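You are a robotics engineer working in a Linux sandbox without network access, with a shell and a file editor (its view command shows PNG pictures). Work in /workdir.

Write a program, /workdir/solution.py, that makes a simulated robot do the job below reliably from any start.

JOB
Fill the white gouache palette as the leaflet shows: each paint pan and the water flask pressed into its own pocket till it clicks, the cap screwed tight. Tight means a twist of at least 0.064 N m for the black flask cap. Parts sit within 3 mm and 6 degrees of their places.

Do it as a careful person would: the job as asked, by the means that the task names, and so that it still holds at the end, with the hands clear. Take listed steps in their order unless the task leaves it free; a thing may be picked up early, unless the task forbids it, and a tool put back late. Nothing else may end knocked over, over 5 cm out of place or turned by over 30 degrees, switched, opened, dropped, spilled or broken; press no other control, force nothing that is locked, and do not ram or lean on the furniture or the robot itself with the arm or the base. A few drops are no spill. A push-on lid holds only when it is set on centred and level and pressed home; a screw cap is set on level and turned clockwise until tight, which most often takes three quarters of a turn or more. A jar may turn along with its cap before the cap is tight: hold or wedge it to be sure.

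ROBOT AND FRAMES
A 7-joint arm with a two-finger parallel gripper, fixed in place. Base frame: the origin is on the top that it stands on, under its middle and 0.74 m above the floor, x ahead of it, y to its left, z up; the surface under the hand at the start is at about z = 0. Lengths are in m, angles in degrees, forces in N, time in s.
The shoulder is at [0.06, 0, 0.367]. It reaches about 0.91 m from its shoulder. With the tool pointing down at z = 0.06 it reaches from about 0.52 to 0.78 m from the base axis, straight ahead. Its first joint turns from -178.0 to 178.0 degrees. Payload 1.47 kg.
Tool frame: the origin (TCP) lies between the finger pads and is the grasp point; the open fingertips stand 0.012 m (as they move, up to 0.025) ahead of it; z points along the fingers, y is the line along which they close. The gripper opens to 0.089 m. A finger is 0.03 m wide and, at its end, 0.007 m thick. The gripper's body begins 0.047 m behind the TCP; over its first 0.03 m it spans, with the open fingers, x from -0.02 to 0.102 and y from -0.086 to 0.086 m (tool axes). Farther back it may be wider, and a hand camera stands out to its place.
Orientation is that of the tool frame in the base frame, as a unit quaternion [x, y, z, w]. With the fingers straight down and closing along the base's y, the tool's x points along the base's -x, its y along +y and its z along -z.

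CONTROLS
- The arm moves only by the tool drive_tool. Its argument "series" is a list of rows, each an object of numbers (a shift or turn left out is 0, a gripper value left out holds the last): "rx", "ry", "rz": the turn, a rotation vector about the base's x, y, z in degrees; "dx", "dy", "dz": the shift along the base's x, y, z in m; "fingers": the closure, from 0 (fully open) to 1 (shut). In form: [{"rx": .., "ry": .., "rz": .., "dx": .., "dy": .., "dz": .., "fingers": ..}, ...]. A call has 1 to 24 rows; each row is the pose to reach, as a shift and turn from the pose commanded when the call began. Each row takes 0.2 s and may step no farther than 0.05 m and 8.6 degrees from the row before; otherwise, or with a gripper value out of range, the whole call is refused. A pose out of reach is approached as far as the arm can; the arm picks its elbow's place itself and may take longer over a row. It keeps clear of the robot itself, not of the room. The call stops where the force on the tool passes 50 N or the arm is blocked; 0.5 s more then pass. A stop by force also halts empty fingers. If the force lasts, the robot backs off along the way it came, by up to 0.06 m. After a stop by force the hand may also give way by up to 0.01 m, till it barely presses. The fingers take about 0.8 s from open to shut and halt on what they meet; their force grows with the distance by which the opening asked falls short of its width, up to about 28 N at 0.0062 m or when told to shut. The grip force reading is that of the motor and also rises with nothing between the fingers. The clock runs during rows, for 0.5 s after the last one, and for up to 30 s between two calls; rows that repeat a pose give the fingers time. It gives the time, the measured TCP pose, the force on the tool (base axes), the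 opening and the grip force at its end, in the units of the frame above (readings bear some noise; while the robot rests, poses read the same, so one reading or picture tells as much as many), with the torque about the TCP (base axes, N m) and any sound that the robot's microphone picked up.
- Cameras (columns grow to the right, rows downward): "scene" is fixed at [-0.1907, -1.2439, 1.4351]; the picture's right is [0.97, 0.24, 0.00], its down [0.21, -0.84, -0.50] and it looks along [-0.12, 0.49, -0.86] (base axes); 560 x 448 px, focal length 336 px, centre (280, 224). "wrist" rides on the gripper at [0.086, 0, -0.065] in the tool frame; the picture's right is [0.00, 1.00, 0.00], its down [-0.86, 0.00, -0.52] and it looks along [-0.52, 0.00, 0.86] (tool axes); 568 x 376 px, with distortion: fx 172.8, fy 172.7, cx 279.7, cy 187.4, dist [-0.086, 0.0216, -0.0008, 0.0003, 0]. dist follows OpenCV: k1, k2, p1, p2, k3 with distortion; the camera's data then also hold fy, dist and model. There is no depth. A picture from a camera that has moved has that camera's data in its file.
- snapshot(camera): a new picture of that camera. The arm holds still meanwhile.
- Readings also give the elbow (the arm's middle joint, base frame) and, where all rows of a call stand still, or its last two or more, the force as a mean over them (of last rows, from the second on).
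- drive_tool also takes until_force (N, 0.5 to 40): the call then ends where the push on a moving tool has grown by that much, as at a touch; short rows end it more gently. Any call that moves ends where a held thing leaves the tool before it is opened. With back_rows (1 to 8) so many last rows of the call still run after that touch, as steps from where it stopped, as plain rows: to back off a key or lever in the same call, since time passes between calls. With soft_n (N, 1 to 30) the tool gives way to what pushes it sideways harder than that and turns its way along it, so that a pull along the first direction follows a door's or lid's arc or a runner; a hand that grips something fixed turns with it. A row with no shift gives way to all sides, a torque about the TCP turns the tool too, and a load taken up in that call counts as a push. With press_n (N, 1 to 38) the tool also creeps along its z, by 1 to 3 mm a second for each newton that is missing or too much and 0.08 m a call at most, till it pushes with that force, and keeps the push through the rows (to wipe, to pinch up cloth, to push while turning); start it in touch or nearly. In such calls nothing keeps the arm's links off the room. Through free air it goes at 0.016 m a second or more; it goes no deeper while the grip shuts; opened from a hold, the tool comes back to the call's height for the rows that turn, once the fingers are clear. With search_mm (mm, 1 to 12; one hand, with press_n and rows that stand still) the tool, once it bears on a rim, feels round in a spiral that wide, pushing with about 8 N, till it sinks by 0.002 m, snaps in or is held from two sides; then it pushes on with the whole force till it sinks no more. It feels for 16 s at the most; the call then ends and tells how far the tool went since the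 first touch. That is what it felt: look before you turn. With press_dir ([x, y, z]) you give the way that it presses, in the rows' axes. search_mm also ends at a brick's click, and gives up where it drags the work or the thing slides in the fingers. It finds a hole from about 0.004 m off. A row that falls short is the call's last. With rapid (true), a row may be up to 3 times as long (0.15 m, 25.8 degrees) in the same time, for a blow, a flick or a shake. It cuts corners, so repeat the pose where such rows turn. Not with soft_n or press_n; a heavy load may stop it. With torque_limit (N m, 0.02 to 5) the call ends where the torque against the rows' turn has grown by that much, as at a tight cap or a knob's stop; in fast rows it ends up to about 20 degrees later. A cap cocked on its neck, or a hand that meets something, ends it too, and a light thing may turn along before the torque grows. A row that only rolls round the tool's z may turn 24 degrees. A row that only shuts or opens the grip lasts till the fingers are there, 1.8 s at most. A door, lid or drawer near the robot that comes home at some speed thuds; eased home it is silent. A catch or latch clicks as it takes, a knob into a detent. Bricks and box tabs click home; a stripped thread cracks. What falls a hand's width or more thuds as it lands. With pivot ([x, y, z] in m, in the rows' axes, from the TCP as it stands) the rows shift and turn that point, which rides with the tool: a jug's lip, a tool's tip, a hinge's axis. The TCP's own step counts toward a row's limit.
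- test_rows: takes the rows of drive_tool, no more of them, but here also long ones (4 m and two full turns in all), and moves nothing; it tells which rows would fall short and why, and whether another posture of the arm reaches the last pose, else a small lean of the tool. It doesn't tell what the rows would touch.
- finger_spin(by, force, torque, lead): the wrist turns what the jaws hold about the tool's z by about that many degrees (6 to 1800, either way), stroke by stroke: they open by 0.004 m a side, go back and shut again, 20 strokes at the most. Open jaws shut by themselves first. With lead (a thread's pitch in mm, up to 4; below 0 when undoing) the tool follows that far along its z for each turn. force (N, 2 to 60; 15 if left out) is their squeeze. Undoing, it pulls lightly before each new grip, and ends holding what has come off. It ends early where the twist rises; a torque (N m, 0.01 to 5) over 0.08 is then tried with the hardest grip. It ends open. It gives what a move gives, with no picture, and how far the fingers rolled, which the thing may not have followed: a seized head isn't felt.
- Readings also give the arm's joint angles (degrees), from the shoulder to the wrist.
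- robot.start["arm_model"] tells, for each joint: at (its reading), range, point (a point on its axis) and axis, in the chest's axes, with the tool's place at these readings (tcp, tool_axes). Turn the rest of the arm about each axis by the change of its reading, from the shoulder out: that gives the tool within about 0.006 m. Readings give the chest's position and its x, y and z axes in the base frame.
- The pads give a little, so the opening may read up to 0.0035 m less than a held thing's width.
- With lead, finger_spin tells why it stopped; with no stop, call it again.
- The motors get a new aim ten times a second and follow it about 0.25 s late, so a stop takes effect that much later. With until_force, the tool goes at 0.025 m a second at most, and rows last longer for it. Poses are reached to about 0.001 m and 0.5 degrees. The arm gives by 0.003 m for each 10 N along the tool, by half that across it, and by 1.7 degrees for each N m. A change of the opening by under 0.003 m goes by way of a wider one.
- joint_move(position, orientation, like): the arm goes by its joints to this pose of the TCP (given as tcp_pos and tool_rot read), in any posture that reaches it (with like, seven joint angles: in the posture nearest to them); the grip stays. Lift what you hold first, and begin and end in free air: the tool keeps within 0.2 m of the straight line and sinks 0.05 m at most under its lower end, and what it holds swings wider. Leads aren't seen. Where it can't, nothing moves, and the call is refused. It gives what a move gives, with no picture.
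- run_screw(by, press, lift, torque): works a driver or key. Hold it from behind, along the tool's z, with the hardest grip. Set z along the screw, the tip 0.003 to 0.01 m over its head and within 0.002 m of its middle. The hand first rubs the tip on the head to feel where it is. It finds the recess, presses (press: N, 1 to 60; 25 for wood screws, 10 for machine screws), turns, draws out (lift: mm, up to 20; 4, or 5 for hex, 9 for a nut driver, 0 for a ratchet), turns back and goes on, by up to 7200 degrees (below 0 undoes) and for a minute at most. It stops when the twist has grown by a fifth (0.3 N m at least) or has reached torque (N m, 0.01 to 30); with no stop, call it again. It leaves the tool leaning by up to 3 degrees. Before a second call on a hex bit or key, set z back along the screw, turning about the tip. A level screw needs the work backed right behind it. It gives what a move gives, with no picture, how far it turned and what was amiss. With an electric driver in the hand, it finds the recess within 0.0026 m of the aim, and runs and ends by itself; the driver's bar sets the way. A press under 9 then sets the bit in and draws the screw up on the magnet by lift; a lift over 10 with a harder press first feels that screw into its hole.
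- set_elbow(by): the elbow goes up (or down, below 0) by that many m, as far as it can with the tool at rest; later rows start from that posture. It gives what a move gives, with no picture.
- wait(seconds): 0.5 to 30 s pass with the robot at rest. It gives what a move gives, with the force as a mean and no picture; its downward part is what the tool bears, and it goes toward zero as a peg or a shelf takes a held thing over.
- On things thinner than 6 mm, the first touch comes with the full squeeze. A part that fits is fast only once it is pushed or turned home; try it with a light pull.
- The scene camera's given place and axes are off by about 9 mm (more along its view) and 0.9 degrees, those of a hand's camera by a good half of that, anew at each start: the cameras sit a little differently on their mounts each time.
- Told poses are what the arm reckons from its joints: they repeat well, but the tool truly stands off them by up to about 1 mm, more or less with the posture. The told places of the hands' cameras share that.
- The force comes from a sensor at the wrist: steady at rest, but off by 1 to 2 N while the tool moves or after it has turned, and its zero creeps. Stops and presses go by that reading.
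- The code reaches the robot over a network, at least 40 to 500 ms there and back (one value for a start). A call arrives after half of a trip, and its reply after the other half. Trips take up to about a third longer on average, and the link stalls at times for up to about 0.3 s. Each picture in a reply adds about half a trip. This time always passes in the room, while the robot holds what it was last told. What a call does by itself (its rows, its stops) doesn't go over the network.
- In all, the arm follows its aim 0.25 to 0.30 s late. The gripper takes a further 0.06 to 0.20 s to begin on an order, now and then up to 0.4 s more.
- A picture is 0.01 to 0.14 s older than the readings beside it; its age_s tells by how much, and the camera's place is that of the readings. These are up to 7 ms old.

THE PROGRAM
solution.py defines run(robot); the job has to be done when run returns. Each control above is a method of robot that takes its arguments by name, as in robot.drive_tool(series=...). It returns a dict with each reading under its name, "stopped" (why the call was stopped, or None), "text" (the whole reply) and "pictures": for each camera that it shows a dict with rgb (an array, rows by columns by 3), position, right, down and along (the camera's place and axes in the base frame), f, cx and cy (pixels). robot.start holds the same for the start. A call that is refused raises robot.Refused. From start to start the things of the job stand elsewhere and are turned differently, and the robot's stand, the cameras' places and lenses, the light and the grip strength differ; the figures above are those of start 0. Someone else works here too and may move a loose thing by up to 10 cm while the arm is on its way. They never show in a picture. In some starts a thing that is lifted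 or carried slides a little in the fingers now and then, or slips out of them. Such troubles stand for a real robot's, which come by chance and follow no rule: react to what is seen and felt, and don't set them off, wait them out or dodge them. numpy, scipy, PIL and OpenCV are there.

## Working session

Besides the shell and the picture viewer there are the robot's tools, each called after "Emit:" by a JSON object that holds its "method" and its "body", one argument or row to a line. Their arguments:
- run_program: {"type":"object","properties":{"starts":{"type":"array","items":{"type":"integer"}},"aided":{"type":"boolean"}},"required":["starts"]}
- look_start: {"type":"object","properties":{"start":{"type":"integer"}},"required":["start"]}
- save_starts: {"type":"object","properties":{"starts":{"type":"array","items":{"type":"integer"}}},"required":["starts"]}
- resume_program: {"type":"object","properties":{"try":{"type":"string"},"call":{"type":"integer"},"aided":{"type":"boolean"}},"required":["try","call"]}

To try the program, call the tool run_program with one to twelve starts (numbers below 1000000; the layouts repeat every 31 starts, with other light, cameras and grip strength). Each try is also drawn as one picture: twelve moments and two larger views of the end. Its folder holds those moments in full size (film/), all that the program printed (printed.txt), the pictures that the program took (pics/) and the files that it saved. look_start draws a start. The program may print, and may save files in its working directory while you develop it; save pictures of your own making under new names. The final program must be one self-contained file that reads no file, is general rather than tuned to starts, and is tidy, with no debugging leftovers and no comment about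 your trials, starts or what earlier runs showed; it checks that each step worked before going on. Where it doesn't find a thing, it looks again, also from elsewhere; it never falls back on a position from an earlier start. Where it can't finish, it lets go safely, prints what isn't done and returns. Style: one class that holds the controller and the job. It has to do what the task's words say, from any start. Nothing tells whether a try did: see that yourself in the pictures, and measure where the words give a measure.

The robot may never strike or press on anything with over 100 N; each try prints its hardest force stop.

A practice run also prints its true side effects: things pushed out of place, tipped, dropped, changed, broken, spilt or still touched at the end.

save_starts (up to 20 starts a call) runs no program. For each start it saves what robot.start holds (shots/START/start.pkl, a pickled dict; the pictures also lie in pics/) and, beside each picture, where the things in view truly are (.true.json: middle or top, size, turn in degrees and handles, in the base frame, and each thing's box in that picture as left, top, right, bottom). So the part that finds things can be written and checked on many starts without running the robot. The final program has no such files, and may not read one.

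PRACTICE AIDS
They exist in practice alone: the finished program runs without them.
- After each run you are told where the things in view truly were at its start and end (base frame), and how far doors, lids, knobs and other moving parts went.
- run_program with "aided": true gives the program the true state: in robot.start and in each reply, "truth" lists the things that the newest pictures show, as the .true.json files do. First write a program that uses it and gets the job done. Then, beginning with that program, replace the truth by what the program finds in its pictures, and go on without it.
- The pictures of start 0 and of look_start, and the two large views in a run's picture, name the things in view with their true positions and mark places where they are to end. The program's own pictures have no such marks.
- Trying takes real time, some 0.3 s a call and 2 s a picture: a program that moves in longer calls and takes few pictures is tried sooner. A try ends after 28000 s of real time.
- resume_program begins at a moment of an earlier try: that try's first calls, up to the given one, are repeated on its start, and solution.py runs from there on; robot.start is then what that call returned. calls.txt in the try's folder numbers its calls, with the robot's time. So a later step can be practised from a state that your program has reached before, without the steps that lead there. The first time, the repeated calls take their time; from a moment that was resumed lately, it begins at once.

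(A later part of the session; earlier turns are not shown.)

```bash
cd /workdir; cat src/30_cam.py src/40_palette.py src/50_detect.py
```

```text
    # ------------------------------------------------------------------ camera

    def told_camera(self, picture):
        camera = shift(*picture["position"])
        axes = np.array([picture["right"], picture["down"], picture["along"]]).T
        camera[:3, :3] = Rotation.from_matrix(axes).as_matrix()
        return camera

    def as_view(self, picture, on_hand=True):
        camera = self.told_camera(picture)
        view = SimpleNamespace(rgb=picture["rgb"].astype(np.float32), told=camera, tool=self.tool,
                               focal=np.array([picture["f"], picture.get("fy", picture["f"])]),
                               centre=np.array([picture["cx"], picture["cy"]]), dist=picture.get("dist", np.zeros(5)))
        in_the_way = [[0.016, 0.0, 0.026]]
        if self.held:
            in_the_way += list(apply(self.held.in_hand, SHAPES[self.held.name].points))
        view.last_row = self.project(view, apply(self.tool, in_the_way))[:, 1].min() - 3.0 if on_hand else len(view.rgb)
        return view

    def shoot(self):
        self.last_view = self.as_view(self.robot.snapshot(camera="wrist")["pictures"]["wrist"])
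        return self.last_view

    def eye(self, view):
        """Where the camera stood."""
        return (view.told @ self.mount_error)[:3, 3]

    def project(self, view, points, mount_error=None):
        """Pixel positions of points; those behind or far beside the camera land outside the picture."""
        camera = view.told @ (self.mount_error if mount_error is None else mount_error)
        local = apply(inverse(camera), points)
        x, y = np.moveaxis(np.clip(local[..., :2] / np.maximum(local[..., 2:], 1e-6), -3.0, 3.0), -1, 0)
        k1, k2, p1, p2, k3 = view.dist
        r2 = x * x + y * y
        gain = 1 + r2 * (k1 + r2 * (k2 + r2 * k3))
        bent = (x * gain + 2 * p1 * x * y + p2 * (r2 + 2 * x * x), y * gain + 2 * p2 * x * y + p1 * (r2 + 2 * y * y))
        return np.stack(bent, axis=-1) * view.focal + view.centre

    def in_sight(self, view, pixels, margin=2.0):
        """Which pixels lie in the picture and above the fingers."""
        x, y = pixels[..., 0], pixels[..., 1]
        return (x > margin) & (x < view.rgb.shape[1] - 1 - margin) & (y > margin) & (y < view.last_row - margin)

    def top_view(self, view, frame, half, cell):
        """The picture laid out on a frame's xy plane (columns along x, rows along y), and where it is valid."""
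        x, y = (np.arange(-round(h / cell), round(h / cell) + 1) * cell for h in half)
        pixels = self.project(view, apply(frame, np.stack([*np.meshgrid(x, y), np.zeros((len(y), len(x)))], -1)))
        image = cv2.remap(view.rgb, pixels.astype(np.float32), None, cv2.INTER_LINEAR, borderMode=cv2.BORDER_REPLICATE)
        return image, self.in_sight(view, pixels)

    def blocked(self, eye, target, size, obstacles):
        """Whether something stands between an eye and a thing of that size."""
        shares = np.linspace(0.3, 0.9, 7)[:, None]
        return self.clearance(np.eye(4), np.c_[target + (eye - target) * shares, size * (1 - shares)], obstacles) < 0

    def look_at(self, target, height, cost=lambda tool, eye: 0.0):
        """Take a picture of a point from about that height above it, with the hand pointing down."""
        spheres, obstacles = self.moving_spheres(), self.obstacles()
        options = []
        for yaw, ahead, aside, rise in itertools.product(range(0, 360, 15), (0.1, 0.4), (-0.8, -0.4, 0, 0.4, 0.8),
                                                         (1.0, 1.3)):
            tool = pointing_down(yaw)
            eye = target + apply(tool, [ahead, aside, -1.0]) * height * rise
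            tool = placed(tool, eye - apply(tool, self.mount[:3, 3]))
            effort = distance(tool[:3, 3], self.tool[:3, 3]) + angle_between(tool[:3, 0], self.tool[:3, 0]) / 400
            options.append((cost(tool, eye) + effort + 2 * aside ** 4 + 2 * (rise - 1), (tool, eye)))

        def surcharge(option):
            tool, eye = option
            if self.strain(tool) > 1.0 or self.clearance(tool, spheres, obstacles) < 0.015:
                return np.inf
            return (2 * self.strain(tool) + abs(self.posture(tool).roll - self.reply["joint angles"][6]) / 800
                    + 5.0 * self.blocked(eye, target, 0.025, obstacles))

        self.travel((tool, (), None) for _, (tool, _) in cheapest_first(by_cost(options), surcharge))
        return self.shoot()

    # ------------------------------------------------------------------ palette

    def seat(self, name):
        """Where a part belongs."""
        if name == "cap":
            return self.seat("flask") @ shift(z=CAP_HEIGHT)
        return self.palette @ shift(*POCKETS[name].at, PLATE_TOP + HALF[name][2])

    def palette_pattern(self, cell):
        """The palette's brightness as seen from above, with a strip of the board round it."""
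        x, y = np.meshgrid(*(np.arange(-round(h / cell), round(h / cell) + 1) * cell for h in (0.15, 0.08)))
        layers = [((0, 0), half, 0.6) for half in CLEATS_HALF] + [((0, 0), PLATE_HALF, 1.0)]
        layers += [(wall.at, np.add(wall.half, 0.001), 0.2) for wall in (PAN_FRAME, FLASK_FRAME)]
        layers += [(pocket.at, np.subtract(pocket.half, 0.001), 0.5 if name in self.seated else 0.9)
                   for name, pocket in POCKETS.items()]
        pattern = np.full(x.shape, 0.4)
        for at, half, brightness in layers:
            cover = (np.clip((half[0] - abs(x - at[0])) / cell + 0.5, 0, 1)
                     * np.clip((half[1] - abs(y - at[1])) / cell + 0.5, 0, 1))
            pattern += cover * (brightness - pattern)
        return cv2.GaussianBlur(pattern.astype(np.float32), (0, 0), 0.7)

    def match_palette(self, view, around, reach, yaws, cell):
        """The palette pose within reach of a frame that best explains a picture, and its correlation."""
        image, valid = self.top_view(view, around @ shift(z=0.021), (reach + 0.17,) * 2, cell)
        grey = image.mean(axis=2)
        grey[~valid] = np.median(grey[valid]) if valid.any() else 0.0
        pattern, middle = self.palette_pattern(cell), (len(grey) - 1) / 2
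        best = (-1.0, around)
        for yaw in yaws:
            turned = cv2.warpAffine(grey, cv2.getRotationMatrix2D((middle, middle), float(yaw), 1.0), grey.shape,
                                    borderMode=cv2.BORDER_REPLICATE)
            _, score, _, corner = cv2.minMaxLoc(cv2.matchTemplate(turned, pattern, cv2.TM_CCOEFF_NORMED))
            if score > best[0]:
                offset = (np.add(corner, (np.array(pattern.shape[::-1]) - 1) / 2) - middle) * cell
                best = (score, around @ turn(z=yaw) @ shift(*offset))
        return best

    def palette_edges(self, eye):
        """Points on the palette's bright-to-dark outlines as seen from eye (palette frame).

        Returns the points, the directions along the outlines and the directions to their bright sides.
        """
        outlines = [(pocket, -1, 0.4) for name, pocket in POCKETS.items() if name not in self.seated]
        outlines += [(PAN_FRAME, 1, 0.9), (FLASK_FRAME, 1, 0.8)]
        outlines += [(SimpleNamespace(at=(0, 0), half=PLATE_HALF, top=PLATE_TOP), -1, 0.9)]
        edges = []
        for (outline, facing, span), axis, side in itertools.product(outlines, (0, 1), (-1, 1)):
            along, bright = np.eye(3)[1 - axis], np.eye(3)[axis] * side * facing
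            middle = np.r_[outline.at, 0.0] + np.eye(3)[axis] * side * outline.half[axis]
            wall_is_seen = (eye - middle) @ bright > 0
            if outline.top == PLATE_TOP and not wall_is_seen:
                continue
            middle[2] = PLATE_TOP if wall_is_seen else outline.top
            length = outline.half[1 - axis] * span
            edges += [(middle + along * step, along, bright)
                      for step in np.linspace(-length, length, int(length / 0.004) + 2)]
        edges = np.array(edges)
        for name in self.seated:
            middle = apply(inverse(self.palette), self.seat(name)[:3, 3])
            edges = edges[~hidden(edges[:, 0], eye[None], middle, HALF[name] + 0.0015)[0]]
        return np.moveaxis(edges, 1, 0)

    def measure_edges(self, view, palette, reach):
        """Palette points, the pixels where their outlines show, the normals of these, and how many should show."""
        points, along, bright = self.palette_edges(apply(inverse(palette), self.eye(view)))
        pixels, ahead, aside = (self.project(view, apply(palette, points + 0.001 * way))
                                for way in (0.0, along, bright))
        normals = (ahead - pixels)[:, ::-1] * [-1, 1]
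        normals /= np.linalg.norm(normals, axis=1, keepdims=True) + 1e-9
        normals *= np.sign(((aside - pixels) * normals).sum(axis=1, keepdims=True))
        steps = np.arange(-reach - 0.75, reach + 0.76, 0.25)
        probes = pixels[:, None] + normals[:, None] * steps[:, None]
        profiles = map_coordinates(view.rgb.mean(axis=2), [probes[..., 1], probes[..., 0]], mode="nearest")
        slopes = profiles[:, 4:] - profiles[:, :-4]
        peak = slopes[:, 1:-1].argmax(axis=1) + 1
        before, top, after = (slopes[np.arange(len(peak)), peak + step] for step in (-1, 0, 1))
        offsets = steps[peak + 2] + 0.125 * (before - after) / np.minimum(before - 2 * top + after, -1e-6)
        in_sight = self.in_sight(view, pixels, reach)
        good = in_sight & (top > 15.0) & (np.abs(offsets) < reach)
        return points[good], (pixels + normals * offsets[:, None])[good], normals[good], in_sight.sum()

    def fit_palette(self, views, guesses, calibrate):
        """Fit the palette's pose, and with calibrate the camera's mount too, to outlines in the pictures.

        Tells whether enough outline points agree; only then is the result kept.
        """
        def unpack(x):
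            palette = guesses[0] @ shift(*x[:2] / 1000) @ turn(z=x[2])
            return palette, shift(*x[4:7] / 1000) @ turn(*x[7:]) if calibrate else self.mount_error

        def misfit(x):
            palette, error = unpack(x)
            return np.concatenate([((self.project(view, apply(palette, points), error) - pixels) * normals).sum(axis=1)
                                   + x[3] for view, (points, pixels, normals, _) in zip(views, edges)]
                                  + [np.repeat(x * stiffness[:len(x)], 25)])

        stiffness = np.array([0.01, 0.01, 0.01, 0.1, 0.08, 0.08, 0.08, 0.6, 0.6, 0.6] if calibrate else [0.1, 0.1, 0.3, 0.3])
        edges = [self.measure_edges(view, guess, 3.0) for view, guess in zip(views, guesses)]
        solution = least_squares(misfit, np.zeros(10 if calibrate else 4), loss="soft_l1", f_scale=1.0).x
        solution = least_squares(misfit, solution, loss="cauchy", f_scale=0.4).x
        agreeing = np.abs(misfit(solution)[:-25 * len(solution)]) < 0.7
        self.note("palette fit", solution.round(2), agreeing.sum(), sum(edge[3] for edge in edges))
        if agreeing.sum() < 0.5 * sum(edge[3] for edge in edges):
            return False
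        self.palette, self.mount_error = unpack(solution)
        return True

    def find_palette(self):
        """Look from high up where the scene camera suggests the palette, then all round, until it shows."""
        scene = self.as_view(self.robot.start["pictures"]["scene"], on_hand=False)
        places = [self.match_palette(scene, shift(x=0.4), 0.55, range(0, 360, 5), 0.005)[1][:3, 3]]
        places += [apply(turn(z=bearing), [0.5, 0.0, 0.0]) for bearing in (0, -30, 30, -60, 60)]
        self.rise(0.35)
        for place in places:
            view = self.look_at(place, 0.41)
            _, palette = self.match_palette(view, shift(*place), 0.4, range(0, 360, 5), 0.005)
            score, palette = self.match_palette(view, palette, 0.02, np.r_[-5:6, 175:186], 0.002)
            self.note("palette match", round(score, 2), palette[:2, 3].round(3), palette[:2, 0].round(2))
            if score > 0.7:
                self.palette, self.leaflet = palette, palette @ shift(y=0.15)
                views = self.calibrate()
                if views:
                    return [view] + views
        raise RuntimeError("the palette was not found")

    def calibrate(self):
        """Look at the palette from all round, to learn both its pose and how the camera sits on the hand."""
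        views, guesses = [], []
        first = 120.0 if self.reply["joint angles"][6] > 0 else -120.0
        middle = apply(self.palette, [0.0, -0.01, PLATE_TOP])
        for roll, side in zip(np.linspace(first, -first, 4), (1, -1, 1, -1)):
            view = self.look_at(middle, 0.18, lambda tool, eye: abs(wrap(self.posture(tool).roll - roll)) / 60
                                + 10 * abs((eye - middle) @ tool[:3, 1] - 0.07 * side))
            score, guess = self.match_palette(view, self.palette, 0.03, np.arange(-3, 3.1, 0.5), 0.0015)
            self.note("palette match", round(score, 2))
            if score > 0.6:
                views.append(view)
                guesses.append(guess)
        fitted = (len(views) > 2 and self.fit_palette(views, guesses, True)
                  and self.fit_palette(views, [self.palette] * len(views), True))
        return views if fitted else []


    # ------------------------------------------------------------------ surroundings

    def balance_white(self, views):
        """Take the light's colour from the grey board, and its strength from the white palette."""
        def typical(at, half):
            tops = [self.top_view(view, self.palette @ at, half, 0.004) for view in views]
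            return np.median(np.vstack([image[valid] for image, valid in tops]), axis=0)

        grey = typical(shift(z=BOARD_TOP), (BOARD_HALF[0], 0.18))
        self.white = grey / grey.mean() * typical(shift(y=0.02, z=PLATE_TOP), (0.06, 0.025)).mean()

    def tones(self, image):
        """Lightness, saturation and hue."""
        red, green, blue = np.moveaxis(image / self.white, -1, 0)
        light = (red + green + blue) / 3 + 0.02
        colour = ((red - green) / np.sqrt(2) + 1j * (red + green - 2 * blue) / np.sqrt(6)) / light
        return light, np.abs(colour), np.angle(colour, deg=True)

    def table_grid(self, cell):
        """The palette-frame x and y of the cells that top views of the whole work area have."""
        return np.meshgrid(*(np.arange(-round(h / cell), round(h / cell) + 1) * cell for h in WORK_AREA))

    def blend(self, views, height, cell, measure):
        """The mean of a measure taken on top views of the work area, the nearer views counting more."""
        x, y = self.table_grid(cell)
        total, weights = 0.0, 0.02
        for view in views:
            image, valid = self.top_view(view, self.palette @ shift(z=height), WORK_AREA, cell)
            eye = apply(inverse(self.palette), self.eye(view)) - UP * height
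            weight = (0.1 * eye[2] ** 2 / ((x - eye[0]) ** 2 + (y - eye[1]) ** 2 + eye[2] ** 2) ** 2) ** 2
            weight *= cv2.erode(valid.astype(np.uint8), np.ones((9, 9)))
            total, weights = total + weight * measure(image), weights + weight
        return (total / weights).astype(np.float32)

    def find_leaflet(self, views):
        """Place the leaflet by the bright edge of its foot, which runs behind the board. It stays where it is unseen."""
        def foot_edge(image):
            light = np.log(cv2.blur(image.mean(axis=2), (5, 1)) + 5.0)
            return np.clip(np.roll(light, -3, axis=0) - light, 0.0, 0.2) - 0.1

        cell = 0.002
        x, y = self.table_grid(cell)
        evidence = np.where(y > BOARD_HALF[1] + 0.007, self.blend(views, 0.0, cell, foot_edge), np.float32(-0.03))
        middle, known = (np.array(x.shape[::-1]) - 1) / 2, inverse(self.palette) @ self.leaflet
        options = []
        for yaw in np.arange(-15.0, 15.1, 0.5):
            turned = cv2.warpAffine(evidence, cv2.getRotationMatrix2D(tuple(middle), yaw, 1.0), x.shape[::-1])
            last = apply(turn(z=-yaw), known[:3, 3])
            change = (np.abs(x - last[0]) + 3 * np.abs(y - last[1])
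                      + angle_between(known[:3, 0], turn(z=yaw)[:3, 0]) / 200)
            score = cv2.blur(turned, (round(2 * LEAFLET_HALF[0] / cell), 1)) - 0.05 * change - y * 0.03
            best = np.unravel_index(score.argmax(), score.shape)
            options.append((score[best], yaw, x[best], y[best]))
        _, yaw, *place = max(options)
        self.leaflet = self.palette @ turn(z=yaw) @ shift(*place)

    def find_clutter(self, views):
        """Keep boxes round all large coloured things on the grey table."""
        cell = 0.005
        x, y = self.table_grid(cell)
        coloured = self.blend(views, 0.0, cell, lambda image: np.where(self.tones(image)[1] > 0.14, 1.0, -1.5))
        before = coloured if self.clutter_map is None else self.clutter_map
        self.clutter_map = np.where(np.abs(coloured) > 0.3, coloured, before)
        mask = ((self.clutter_map > 0) & ((np.abs(x) > BOARD_HALF[0]) | (y < -BOARD_HALF[1]))).astype(np.uint8)
        mask = cv2.morphologyEx(cv2.medianBlur(mask, 3), cv2.MORPH_OPEN, cv2.getStructuringElement(cv2.MORPH_ELLIPSE, (11, 11)))
        self.clutter = []
        for outline in cv2.findContours(mask, cv2.RETR_EXTERNAL, cv2.CHAIN_APPROX_SIMPLE)[0]:
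            middle, size, yaw = cv2.minAreaRect(outline)
            frame, half = self.palette @ shift(*np.multiply(middle, cell) - WORK_AREA) @ turn(z=yaw), np.multiply(size, cell / 2)
            self.clutter += [block(frame, (0, 0), half, 0.06, margin=0.005),
                             block(frame, (0, 0), np.maximum(half - 0.025, 0.0), 0.11, margin=0.005)]

    # ------------------------------------------------------------------ spotting the parts

    def paint(self, name, image):
        """How far each pixel has a part's colour, from 0 to 1."""
        light, saturation, hue = self.tones(image)
        if name not in PANS:
            shade = 0.6 - light if name == "cap" else light - 0.25
            return np.clip(shade / 0.12, 0, 1) * np.clip((0.3 - saturation) / 0.1, 0, 1)
        paint, tolerance, least, most = PAINTS[name]
        return (np.exp(-(wrap(hue - paint) / tolerance) ** 4) * np.clip(3 * saturation / least - 2.2, 0, 1)
                * np.clip((most - saturation) / 0.1, 0, 1))

    def likeness(self, name, image):
        """A measure in which a part stands out from what lies round it."""
        if name in PANS:
            return self.paint(name, image)
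        light, saturation, hue = self.tones(image)
        if name == "cap":
            return -1.2 * np.log(light) - 5.0 * np.maximum(saturation - 0.08, 0.0)
        tint = saturation * np.cos(np.radians(hue - FLASK_HUE))
        return np.log(light) + 4.0 * np.clip(tint, -0.05, 0.15) - 4.0 * np.maximum(saturation - 0.22, 0.0)

    def sightings(self, name, views, look):
        """Places where something of a part's size stands out with the look of a part, the likeliest first."""
        cell, size, height = 0.003, float(np.linalg.norm(HALF[name])), BOARD_TOP / 2 + HALF[name][2]
        ring = [np.round(turn(z=bearing)[:2, 0] * (size + 0.012) / cell).astype(int) for bearing in range(0, 360, 30)]

        def standing_out(image):
            likeness = self.likeness(look, cv2.GaussianBlur(image, (0, 0), 0.7)).astype(np.float32)
            middle, near = (cv2.GaussianBlur(likeness, (0, 0), blur / cell) for blur in (0.3 * size, 0.004))
            return np.clip(middle - np.sort([np.roll(near, step, axis=(0, 1)) for step in ring], axis=0)[-3], -0.2, 1.0)

        response = self.blend(views, height + 0.3 * HALF[name][2], cell, standing_out)
        x, y = self.table_grid(cell)
        peaks = (response == cv2.dilate(response, np.ones((13, 13)))) & (response > 0.05)
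        x, y, response = x[peaks], y[peaks], response[peaks]
        on_palette = (np.abs(x) < PLATE_HALF[0]) & (np.abs(y) < PLATE_HALF[1])
        places = apply(self.palette, np.c_[x, y, height + PLATE_TOP * on_palette])
        if look not in PANS:
            response[on_palette] *= 0.5
        for other, pose in self.parts.items():
            response[np.linalg.norm(places[:, :2] - pose[:2, 3], axis=1) < 0.017] *= 1.0 if other == name else 0.3
        return [place for place in places[np.argsort(-response)] if self.is_vacant(name, place)]

    def is_vacant(self, name, place):
        """Whether a part could be at a place: in front of the leaflet, and where no other thing is known to be."""
        x, y, _ = apply(inverse(self.leaflet), place)
        return (not (abs(x) < LEAFLET_HALF[0] + 0.02 and y > -0.003)
                and all(distance(place, pose[:3, 3]) > 0.012 for other, pose in self.parts.items() if other != name)
                and all((np.abs(apply(inverse(pose), place)) > half)[:2].any()
                        for pose, half, _ in self.clutter + STAND[1:]))
```

```bash
cd /workdir; cat src/55_fit.py src/60_plan.py
```

```text
    # ------------------------------------------------------------------ fitting a part's pose

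    def close_up(self, name, view, middle):
        """A picture redrawn as if it had been aimed at a point, with maps of its edges and its paint.

        Edges are kept as complex numbers with twice their angle, so that their two sides count alike.
        """
        eye = self.eye(view)
        along = unit(middle - eye)
        right = unit(np.cross(view.told[:3, 1], along))
        camera = shift(*eye)
        camera[:3, :3] = np.c_[right, np.cross(along, right), along]
        depth, reach = distance(eye, middle), np.linalg.norm(HALF[name]) + 0.022
        pixel = depth / view.focal[0] / CELL
        image = self.top_view(view, placed(camera, middle), (reach, reach), CELL)[0]
        image = cv2.GaussianBlur(image, (0, 0), 0.45 * pixel)
        grey = image.mean(axis=2)
        gain = pixel / np.sqrt(cv2.GaussianBlur(grey, (0, 0), 6 * pixel) + 20)
        slope_y, slope_x = np.gradient((2 * image - grey[..., None]) * gain[..., None], axis=(0, 1))
        doubled = ((slope_x + 1j * slope_y) ** 2).sum(axis=2)
        strength = np.sqrt(np.abs(doubled)).astype(np.float32) + 1e-6
        strongest = cv2.GaussianBlur(cv2.dilate(strength, np.ones((int(3 * pixel) | 1,) * 2)), (0, 0), pixel)
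        edges = -doubled / strength / (strongest + 0.5)
        sharp = np.dstack([edges.real, edges.imag, self.paint(name, image), np.ones_like(grey)]).astype(np.float32)
        maps = {blur: cv2.GaussianBlur(sharp, (0, 0), blur / CELL) * np.float32([np.hypot(1, blur / 0.0012)] * 2 + [1, 1])
                for blur in (0.0012, 0.0008, 0.0004)}
        return SimpleNamespace(camera=camera, scale=depth / CELL, middle=(len(grey) - 1) / 2, maps={0: sharp, **maps},
                               image=image)

    def probes(self, name, close_up, poses):
        """For each pose, the pixels of a close-up to probe and the weights to give its maps there."""
        model = SHAPES[name]
        seen = inverse(close_up.camera) @ poses
        axes, origins = seen[:, :3, :3].transpose(0, 2, 1), seen[:, None, :3, 3]
        eyes = -(axes @ origins.transpose(0, 2, 1))[..., 0]

        def facing(points, normals):
            return (eyes @ normals.T - (points * normals).sum(axis=1)) / np.linalg.norm(eyes, axis=1, keepdims=True)

        left, right = facing(model.points, model.left), facing(model.points, model.right)
        shown = np.where(left * right < 0, 1.0, np.clip(np.minimum(left, right) / 0.3, 0.0, 1.0) * ~model.soft)
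        for middle, half in model.solids:
            shown *= ~hidden(model.points, eyes, middle, half)
        steps = model.steps @ axes
        way = steps[..., 0] + 1j * steps[..., 1]
        length = np.abs(way) + 1e-9
        doubled = way ** 2 / length * shown
        area = facing(model.spots, model.areas)
        area *= np.clip(area / np.linalg.norm(model.areas, axis=1) / 0.4 - 0.25, 0.0, 1.0) * PAINT_WORTH
        weights = np.concatenate([np.dstack([doubled.real, doubled.imag, 0 * length, -MISSING_EDGE * length * shown]),
                                  np.dstack([0 * area, 0 * area, area, -0.4 * area])], axis=1)
        local = np.vstack([model.points, model.spots]) @ axes + origins
        pixels = local[..., :2] / local[..., 2:] * close_up.scale + close_up.middle
        return pixels.astype(np.float32), weights.astype(np.float32)

    def agreement(self, name, close_ups, poses, blur):
        """How well each pose explains the close-ups."""
        total = 0.0
        for close_up in close_ups:
            pixels, weights = self.probes(name, close_up, poses)
            total += np.einsum("pnm,pnm->p", cv2.remap(close_up.maps[blur], pixels, None, cv2.INTER_LINEAR), weights)
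        return total / len(close_ups)

    def quality(self, name, close_ups, pose):
        """The shares of the edges and of the paint that show where a pose puts them."""
        found, expected = np.zeros(2), np.zeros(2)
        for close_up in close_ups:
            pixels, weights = self.probes(name, close_up, pose[None])
            sums = (cv2.remap(close_up.maps[0], pixels, None, cv2.INTER_LINEAR) * weights).sum(axis=(0, 1))
            found += sums[0] + sums[1], sums[2]
            expected += np.hypot(weights[..., 0], weights[..., 1]).sum(), weights[..., 2].sum()
        return (found + [0.0, 1e-6]) / (expected + 1e-6)

    def attitudes(self, name):
        """Orientations that a part may rest in: upright, leaning, on a side or upside down."""
        rests = [turn(), turn(x=180), turn(x=90), turn(y=90)]
        rests += [turn(z=way) @ turn(x=lean) @ turn(z=-way) for way in range(0, 180, 45) for lean in (25, 45)]
        rests += [turn(z=way) @ turn(x=lean) @ turn(z=-way) for way in (0, 90) for lean in (68, 112, 155)]
        if name == "cap":
            rests = [turn(x=lean) for lean in (0, 22, 40, 65, 90, 115, 140, 158, 180)]
        return np.array([turn(z=yaw) @ rest for rest in rests
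                         for yaw in range(0, 360 if abs(rest[2, 2]) < 0.99 else 180, 15)])

    def depth_below(self, name, poses):
        """How far a part reaches below its middle."""
        upward = np.abs(poses[..., 2, :3])
        if name == "cap":
            return HALF[name][0] * np.hypot(upward[..., 0], upward[..., 1]) + HALF[name][2] * upward[..., 2]
        return upward @ HALF[name]

    def first_guesses(self, name, close_ups, middle):
        """The best place near a point and above the table for each attitude, the best attitude first."""
        poses = self.attitudes(name)
        poses[:, :3, 3] = middle
        offsets = np.array(list(itertools.product(np.arange(-0.0175, 0.018, 0.0025), repeat=3)))
        totals, span = 0.0, 14
        for close_up in close_ups:
            pixels, weights = self.probes(name, close_up, poses)
            maps = cv2.resize(close_up.maps[0.0012], None, fx=0.25, fy=0.25, interpolation=cv2.INTER_AREA)
            column, row = np.moveaxis(np.clip(np.round((pixels - 1.5) / 4).astype(int), 0, len(maps) - 1), -1, 0)
            drawn = np.zeros((len(poses), *maps.shape), np.float32)
            np.add.at(drawn, (np.arange(len(poses))[:, None], row, column), weights)
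            windows = sliding_window_view(np.pad(maps, ((span, span), (span, span), (0, 0))), maps.shape)
            scores = drawn.reshape(len(poses), -1) @ windows.reshape((2 * span + 1) ** 2, -1).T
            moved = np.clip(np.round(offsets @ close_up.camera[:3, :2] / (4 * CELL)).astype(int), -span, span) + span
            totals = totals + scores[:, moved[:, 1] * (2 * span + 1) + moved[:, 0]]
        foot = middle[2] + offsets[:, 2] - self.depth_below(name, poses)[:, None]
        totals[foot < -0.006] = -1.0
        poses[:, :3, 3] += offsets[totals.argmax(axis=1)]
        return poses[np.argsort(-totals.max(axis=1))]

    def climb(self, name, close_ups, poses, schedule, freedom=np.eye(6), floor=None):
        """Improve poses by random steps along the rows of freedom (shift, turn), and return the best.

        The schedule tells how many poses to keep, the size of the steps, the blur and the number of rounds.
        With a floor, the part is kept resting at that height.
        """
        for keep, step, blur, rounds in schedule:
            poses = poses[:keep]
            for _ in range(rounds):
                moves = self.random.normal(size=(20, len(freedom))) @ freedom * step / np.sqrt(len(freedom))
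                moves = np.vstack([np.zeros(6), moves, -moves])
                turns = Rotation.from_rotvec(moves[:, 3:] * 1.5 / np.linalg.norm(HALF[name])).as_matrix()
                trials = np.repeat(poses[:, None], len(moves), axis=1)
                trials[..., :3, :3] = turns @ trials[..., :3, :3]
                trials[..., :3, 3] += moves[:, :3]
                if floor is not None:
                    trials[..., 2, 3] = floor + self.depth_below(name, trials)
                scores = self.agreement(name, close_ups, trials.reshape(-1, 4, 4), blur).reshape(len(poses), -1)
                poses = trials[np.arange(len(poses)), scores.argmax(axis=1)]
            poses = poses[np.argsort(-scores.max(axis=1))]
        return poses[0]

    def fit_near(self, name, views, pose):
        """The pose that fits best within a few millimetres of one expected, or None if the part is not there."""
        close_ups = [self.close_up(name, view, pose[:3, 3]) for view in views]
        pose = self.climb(name, close_ups, pose[None], FINE_FIT, np.eye(6)[[0, 1, 5]])
        edges, paint = self.quality(name, close_ups, pose)
        self.note("   near", name, round(edges, 2), round(paint, 2))
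        return pose if edges > LEAST_EDGES[name] - 0.08 and paint > LEAST_PAINT else None

    def floor_under(self, name, pose):
        """The height of the table or the board if a part seems to rest on one of them, else None."""
        x, y, z = np.abs(apply(inverse(self.palette), pose[:3, 3]))
        beyond, foot = max(x - BOARD_HALF[0], y - BOARD_HALF[1]), z - self.depth_below(name, pose)
        floors = [0.0] * int(beyond > -HALF[name].max()) + [BOARD_TOP] * int(beyond < 0.003)
        floor = min(floors, key=lambda height: abs(height - foot))
        return floor if foot - floor < 0.005 else None

    def fit_anew(self, name, views, middle):
        """The part's pose in any attitude near a point, and how clearly it shows; one that lies flat is set level."""
        close_ups = [self.close_up(name, view, middle) for view in views]
        pose = self.climb(name, close_ups, self.first_guesses(name, close_ups, middle), BROAD_FIT + FINE_FIT)
        if name == "cap":
            pose = self.climb(name, close_ups, np.array([pose, pose @ turn(x=180)]), FINE_FIT)
        upward = pose[:3, np.abs(pose[2, :3]).argmax()]
        upward = upward * np.sign(upward[2])
        if name == "cap" and abs(pose[2, 2]) < 0.7:
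            upward = unit(UP - pose[:3, 2] * pose[2, 2])
        freedom = np.eye(6)
        if angle_between(upward, UP) < 8.0:
            pose = placed(turn(*unit(np.cross(upward, UP)) * angle_between(upward, UP)) @ pose, pose[:3, 3])
            freedom = freedom[[0, 1, 2, 5]]
        pose = self.climb(name, close_ups, pose[None], FINE_FIT, freedom, self.floor_under(name, pose))
        edges, paint = self.quality(name, close_ups, pose)
        is_plain = paint > LEAST_PAINT or (name in PANS and edges > 0.5 and self.shows_underside(views, pose))
        return pose, edges * is_plain, (edges, paint)

    def shows_underside(self, views, pose):
        """Whether a pan at a pose beside the white palette turns its white underside up."""
        patches = [self.top_view(view, pose @ shift(z=-0.007), (0.005, 0.01), 0.005)[0] for view in views]
        light, saturation, _ = self.tones(np.mean(patches, axis=(0, 1, 2)))
        beside = (np.abs(apply(inverse(self.palette), pose[:3, 3])[:2]) > PLATE_HALF).any()
        return pose[2, 2] < -0.8 and light > 0.7 and saturation < 0.2 and beside

    def views_of(self, name, views, place):
        """Up to three pictures that show a place clearly, from near by and from different sides."""
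        chosen, obstacles, size = [], self.obstacles(skip=name), np.linalg.norm(HALF[name])
        outline = place + 0.7 * size * np.vstack([np.eye(3), -np.eye(3)])
        for view in sorted(views, key=lambda view: distance(self.eye(view), place)):
            way = self.eye(view) - place
            if (self.in_sight(view, self.project(view, outline)).all() and angle_between(way, UP) < 60.0
                    and not self.blocked(self.eye(view), place, 0.5 * size, obstacles)
                    and all(angle_between(way, self.eye(other) - place) > 12.0 for other in chosen)):
                chosen.append(view)
        return chosen[:3]

    def identify(self, name, views, expected=(), ruled_out=()):
        """Look for a part in the pictures, first at the expected places. Tells whether it was found.

        A pan that lies upside down is white, and so stands out as the flask does.
        """
        def places():
            yield from expected
            for look, count in [(name, 4)] + [("flask", 2)] * (name in PANS):
                yield from [place for place in self.sightings(name, views, look)
                            if all(distance(place[:2], other[:2]) > 0.025 for other in [*expected, *ruled_out])][:count]

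        best, found = LEAST_EDGES[name], None
        for place in places():
            chosen = self.views_of(name, views, place)
            if chosen:
                pose, clearness, q = self.fit_anew(name, chosen, place)
                self.note("   fit", name, len(chosen), np.round(q, 2), (apply(inverse(self.palette), pose[:3, 3]) * 1000).round(), round(angle_between(pose[:3, 2], UP)))
                clearness -= 0.06 * (len(chosen) == 1)
                if clearness > best and self.is_vacant(name, pose[:3, 3]):
                    best, found = clearness, pose
                if best > LEAST_EDGES[name] + 0.12:
                    break
        if found is not None:
            self.parts[name] = found
        return found is not None

    # ------------------------------------------------------------------ searching

    def survey(self, views, middle, half, limit):
        """Add pictures until an area (palette frame) has been seen twice all over, and learn what stands round it."""
        x, y = self.table_grid(0.04)
        area = (np.abs(x - middle[0]) <= half[0]) & (np.abs(y - middle[1]) <= half[1]) & (y < BOARD_HALF[1] + 0.06)
        spots = apply(self.palette, np.c_[x[area], y[area], np.full(area.sum(), 0.02)])
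        spots = spots[[self.clearance(shift(*spot), np.zeros((1, 4)), self.stacked(STAND)) > 0.05
                       and distance(spot[:2], SHOULDER[:2]) < 0.9 for spot in spots]]

        def seen_in(view):
            ways = self.eye(view) - spots
            ranges = np.linalg.norm(ways, axis=1)
            return self.in_sight(view, self.project(view, spots), 15.0) & (ways[:, 2] > 0.65 * ranges) & (ranges < 0.38)

        def gain(tool, eye):
            return need @ seen_in(SimpleNamespace(**{**vars(self.last_view), "told": tool @ self.mount}))

        views, tried = list(views), np.zeros(len(spots))
        for _ in range(limit):
            need = np.maximum(2.0 - sum(seen_in(view) for view in views), 0.0) * 0.3 ** tried
            crowding = np.exp(-np.linalg.norm(spots[:, None] - spots, axis=2) ** 2 / 0.12 ** 2) @ need
            if crowding.max(initial=0.0) < 1.5:
                break
            target = spots[np.argmax(crowding * (1 - 0.4 * np.linalg.norm(spots - self.tool[:3, 3], axis=1)))]
            tried += np.linalg.norm(spots - target, axis=1) < 0.07
            try:
                views.append(self.look_at(target, 0.26, lambda tool, eye: -4 * gain(tool, eye) / min(need.sum(), 60.0)))
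            except RuntimeError:
                self.note("survey: no look at", target.round(2))
        return views

    def look_twice(self, aim, height):
        """Two pictures of a point from different sides."""
        first = self.look_at(aim, height)
        way = self.eye(first) - aim
        return [first, self.look_at(aim, height, lambda tool, eye: max(0.0, 38.0 - angle_between(eye - aim, way)) / 10)]

    def look_closely(self, name):
        """Fit a part anew from two close pictures, and its neighbours too. Tells whether it showed there."""
        def shows_in_both(name):
            return len(self.views_of(name, views, self.parts[name][:3, 3])) > 1

        aim, seat = self.parts[name][:3, 3], self.seat(name)[:3, 3]
        views = self.look_twice(aim, 0.15)
        self.find_leaflet(views)
        self.find_clutter(views)
        for other, pose in list(self.parts.items()):
            if other not in self.seated + [name] and distance(pose[:3, 3], aim) < 0.15 and shows_in_both(other):
                self.identify(other, views, [pose[:3, 3]])
        if not self.identify(name, views, [aim] + [seat] * (0.005 < distance(aim, seat) < 0.08)):
            del self.parts[name]
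        return name in self.parts and distance(self.parts[name][:3, 3], aim) < 0.04 and shows_in_both(name)

    def locate(self, name):
        """Get a part's exact pose. If it is not where it was, search round that place and then everywhere."""
        last = apply(inverse(self.palette), self.parts.get(name, self.tool)[:3, 3])
        areas = [(last, (0.13, 0.13), 3)] * (name in self.parts) + [((0, 0), WORK_AREA, 12)] * 2
        views, ruled_out = [], []
        for _ in range(10):
            if name in self.parts:
                aim = self.parts[name][:3, 3]
                if self.look_closely(name):
                    return
                ruled_out += [aim] * (name not in self.parts and bool(views))
            elif not (views and self.identify(name, views, ruled_out=ruled_out)):
                self.require(areas, "it was not found")
                self.note("searching for", name)
                views, ruled_out = self.survey([], *areas.pop(0)), []
        raise RuntimeError("it was not seen clearly")

    # ------------------------------------------------------------------ planning a grasp

    def grips(self, name, pose):
        """Ways to hold a part that lies so, each with a cost for how weak or slanted it is.

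        The fingers close along the y axis of the part's frame turned by `spin`. They lean round that axis,
        and as a last resort they meet the part's faces at a skew.
        """
        level, top = GRIP_LEVEL[name], min(HALF[name][2], FLASK_SHOULDER)
        offsets = np.array(list(itertools.product((0.0, -0.005, 0.005, -0.01, 0.01), (0.0, -0.005, -0.0025, 0.003))))
        for spin, lean in itertools.product(range(0, 360, 30 if name == "cap" else 90), range(-180, 180, 6)):
            across, width = (0.005, 0.03) if name == "cap" else np.abs(turn(z=spin)[:2, :2] @ HALF[name][:2]) * [1, 2]
            face = np.meshgrid(np.linspace(-0.93, 0.93, 15) * across, np.linspace(-HALF[name][2], top, 21) * 0.95 - level)
            face = np.reshape(face, (2, -1))
            along_x, along_z = turn(y=180.0 + lean)[np.ix_((0, 2), (0, 2))].T @ face
            covers = np.mean((np.abs(along_x - offsets[:, :1]) < 0.014) & (along_z < offsets[:, 1:]), axis=1)
            covers /= np.mean((np.abs(face[0]) < 0.014) & (face[1] > 0))
            for skew in (0, -9, 9, -18, 18):
                aim = turn(z=spin) @ shift(z=level) @ turn(y=180.0 + lean) @ turn(x=skew)
                slant = angle_between(-(pose @ aim)[:3, 2], UP)
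                for (aside, bite), cover in zip(offsets, covers):
                    if slant < 64.0 and cover > 0.25:
                        cost = ((8 if name == "cap" else 3) * max(0.0, 1 - cover) ** 2 + 40 * (abs(aside) + abs(bite)) + abs(lean) / 150
                                + 0.4 * (slant / 45) ** 2 + np.sqrt(abs(skew)))
                        square = (lean == skew == aside == 0 and -0.003 < bite <= 0
                                  and (name not in PANS or spin % 180 == 0))
                        yield cost, SimpleNamespace(tool=aim @ shift(x=aside, z=bite - fingertip_reach(width)),
                                                    width=width, play=GRIP_PLAY + abs(skew) / 3000, spin=spin,
                                                    lean=lean, square=square, kind=(width, lean, skew, aside, bite), cost=cost)

    def awkwardness(self, tool, grip, obstacles):
        """A cost for gripping or letting go at a pose, from the room round the hand and the arm's strain."""
        spheres = self.hand_spheres(grip.width + grip.play)
        gap = self.clearance(tool, np.vstack([spheres, self.hand_spheres(grip.width)]), obstacles)
        if gap < LEAST_GAP:
            return np.inf
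        strain = max(self.strain(tool), self.strain(tool @ shift(z=-STAND_OFF)))
        if strain > 2.5:
            return np.inf
        gap = min(gap, *(self.clearance(tool @ shift(z=-back), spheres, obstacles) for back in (0.012, 0.025, STAND_OFF)))
        if gap < LEAST_GAP:
            return np.inf
        roomy = self.clearance(tool, spheres[spheres[:, 2] < 0.0], obstacles)
        return (max(0.0, 0.0055 - gap) / 0.002) ** 2 + 30 * max(0.0, 0.018 - roomy) + 2 * strain

    def free_spots(self, name, obstacles):
        """The two best level places with room to set a part down and take it up again."""
        x, y = self.table_grid(0.03)
        beyond = np.maximum(np.abs(x) - BOARD_HALF[0], np.abs(y) - BOARD_HALF[1])
        usable = (np.abs(beyond) > 0.04) & (np.abs(x) < BOARD_HALF[0] + 0.05) & (y > -0.23) & (y < 0.07)
        spots = apply(self.palette, np.c_[x[usable], y[usable], np.where(beyond[usable] < 0, BOARD_TOP, 0.0)])
        things = tuple(array[obstacles[1][:, 0, 2] > 0.0] for array in obstacles)
        here = self.parts.get(name, self.tool)[:3, 3]

        def cost(spot):
            near, far = (self.clearance(shift(*spot), np.array([[0.0, 0.0, z, 0.0]]), things) for z in (0.015, 0.1))
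            return (60 * max(0.0, 0.07 - near) + 8 * max(0.0, 0.14 - far)
                    + 8 * max(0.0, abs(distance(spot[:2], SHOULDER[:2]) - 0.47) - 0.07)
                    + distance(spot, here) + distance(spot, self.seat(name)[:3, 3]))

        ranked = sorted(spots, key=cost)
        return [ranked[0], next(spot for spot in ranked if distance(spot, ranked[0]) > 0.12)]

    def destinations(self, name, grip, roll, spots, obstacles):
        """Poses to take a held part to, as (cost, (pose, is its seat)), the best first.

        A part that cannot go straight to its seat is set down upright, or so little tipped that it sinks
        upright, or failing that on its side.
        """
        options = []
        if grip.square:
            for yaw in range(0, 360, 30 if name == "cap" else 180):
                pose = self.seat(name) @ turn(z=yaw)
                eye = apply(inverse(self.palette) @ pose @ grip.tool, self.mount[:3, 3])
                options.append((2.0 * distance(eye[:2], (0.03, -0.02)), (pose, True)))
        tips = [(0, UPRIGHT_REGRIP), (-90, LYING_REGRIP), (90, LYING_REGRIP)]
        tips += [(tip, UPRIGHT_REGRIP + abs(tip) / 12) for tip in (-36, -24, -12, 12, 24, 36) if name != "flask"]
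        for tip, cost in tips:
            attitude = turn(y=tip) @ turn(z=-grip.spin)
            resting = placed(attitude, UP * self.depth_below(name, attitude))
            spheres = self.hand_spheres(grip.width)
            if (apply(resting @ grip.tool, spheres[:, :3])[:, 2] - spheres[:, 3]).min() < 0.001:
                continue
            for (number, spot), yaw in itertools.product(enumerate(spots), range(0, 360, 30)):
                pose = shift(*spot) @ turn(z=yaw) @ resting
                sideways = abs(unit((spot - SHOULDER) * [1, 1, 0]) @ turn(z=yaw)[:3, 0])
                options.append((cost + 0.3 * number + 2 * sideways * (abs(tip) == 90), (pose, False)))

        def surcharge(option):
            pose, is_seat = option
            tool = pose @ grip.tool
            turning = abs(self.posture(tool).roll - roll) / 300
            if is_seat:
                return turning + self.strain(tool) + (0.0 if self.clearance(tool, self.hand_spheres(grip.width), obstacles) > 0 else np.inf)
            return turning + self.awkwardness(tool, grip, obstacles)

        return cheapest_first(by_cost(options), surcharge)

    def plan_grasps(self, name):
        """Grips for a located part, the best first, counting in what each lets the hand do next."""
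        pose, obstacles = self.parts[name], self.obstacles(skip=name)
        spots, onward_costs = self.free_spots(name, obstacles), {}

        def least_onward(grip):
            return 0.0 if grip.square else UPRIGHT_REGRIP + max(abs(grip.lean) - 40, 0) / 16

        def taking(grip):
            tool = pose @ grip.tool
            failures = sum(is_near(tool, failed, 0.012, 15.0) for failed in self.failed_grasps)
            return self.awkwardness(tool, grip, obstacles) + 2.5 * failures

        def bringing(grip):
            roll = self.posture(pose @ grip.tool).roll
            if grip.square or grip.kind not in onward_costs:
                onward_costs[grip.kind] = next(self.destinations(name, grip, roll, spots, obstacles), (np.inf,))[0]
            return onward_costs[grip.kind] - least_onward(grip) + abs(roll - self.reply["joint angles"][6]) / 1000

        options = by_cost((cost + least_onward(grip), grip) for cost, grip in self.grips(name, pose))
        return cheapest_first(cheapest_first(options, taking), bringing)
```

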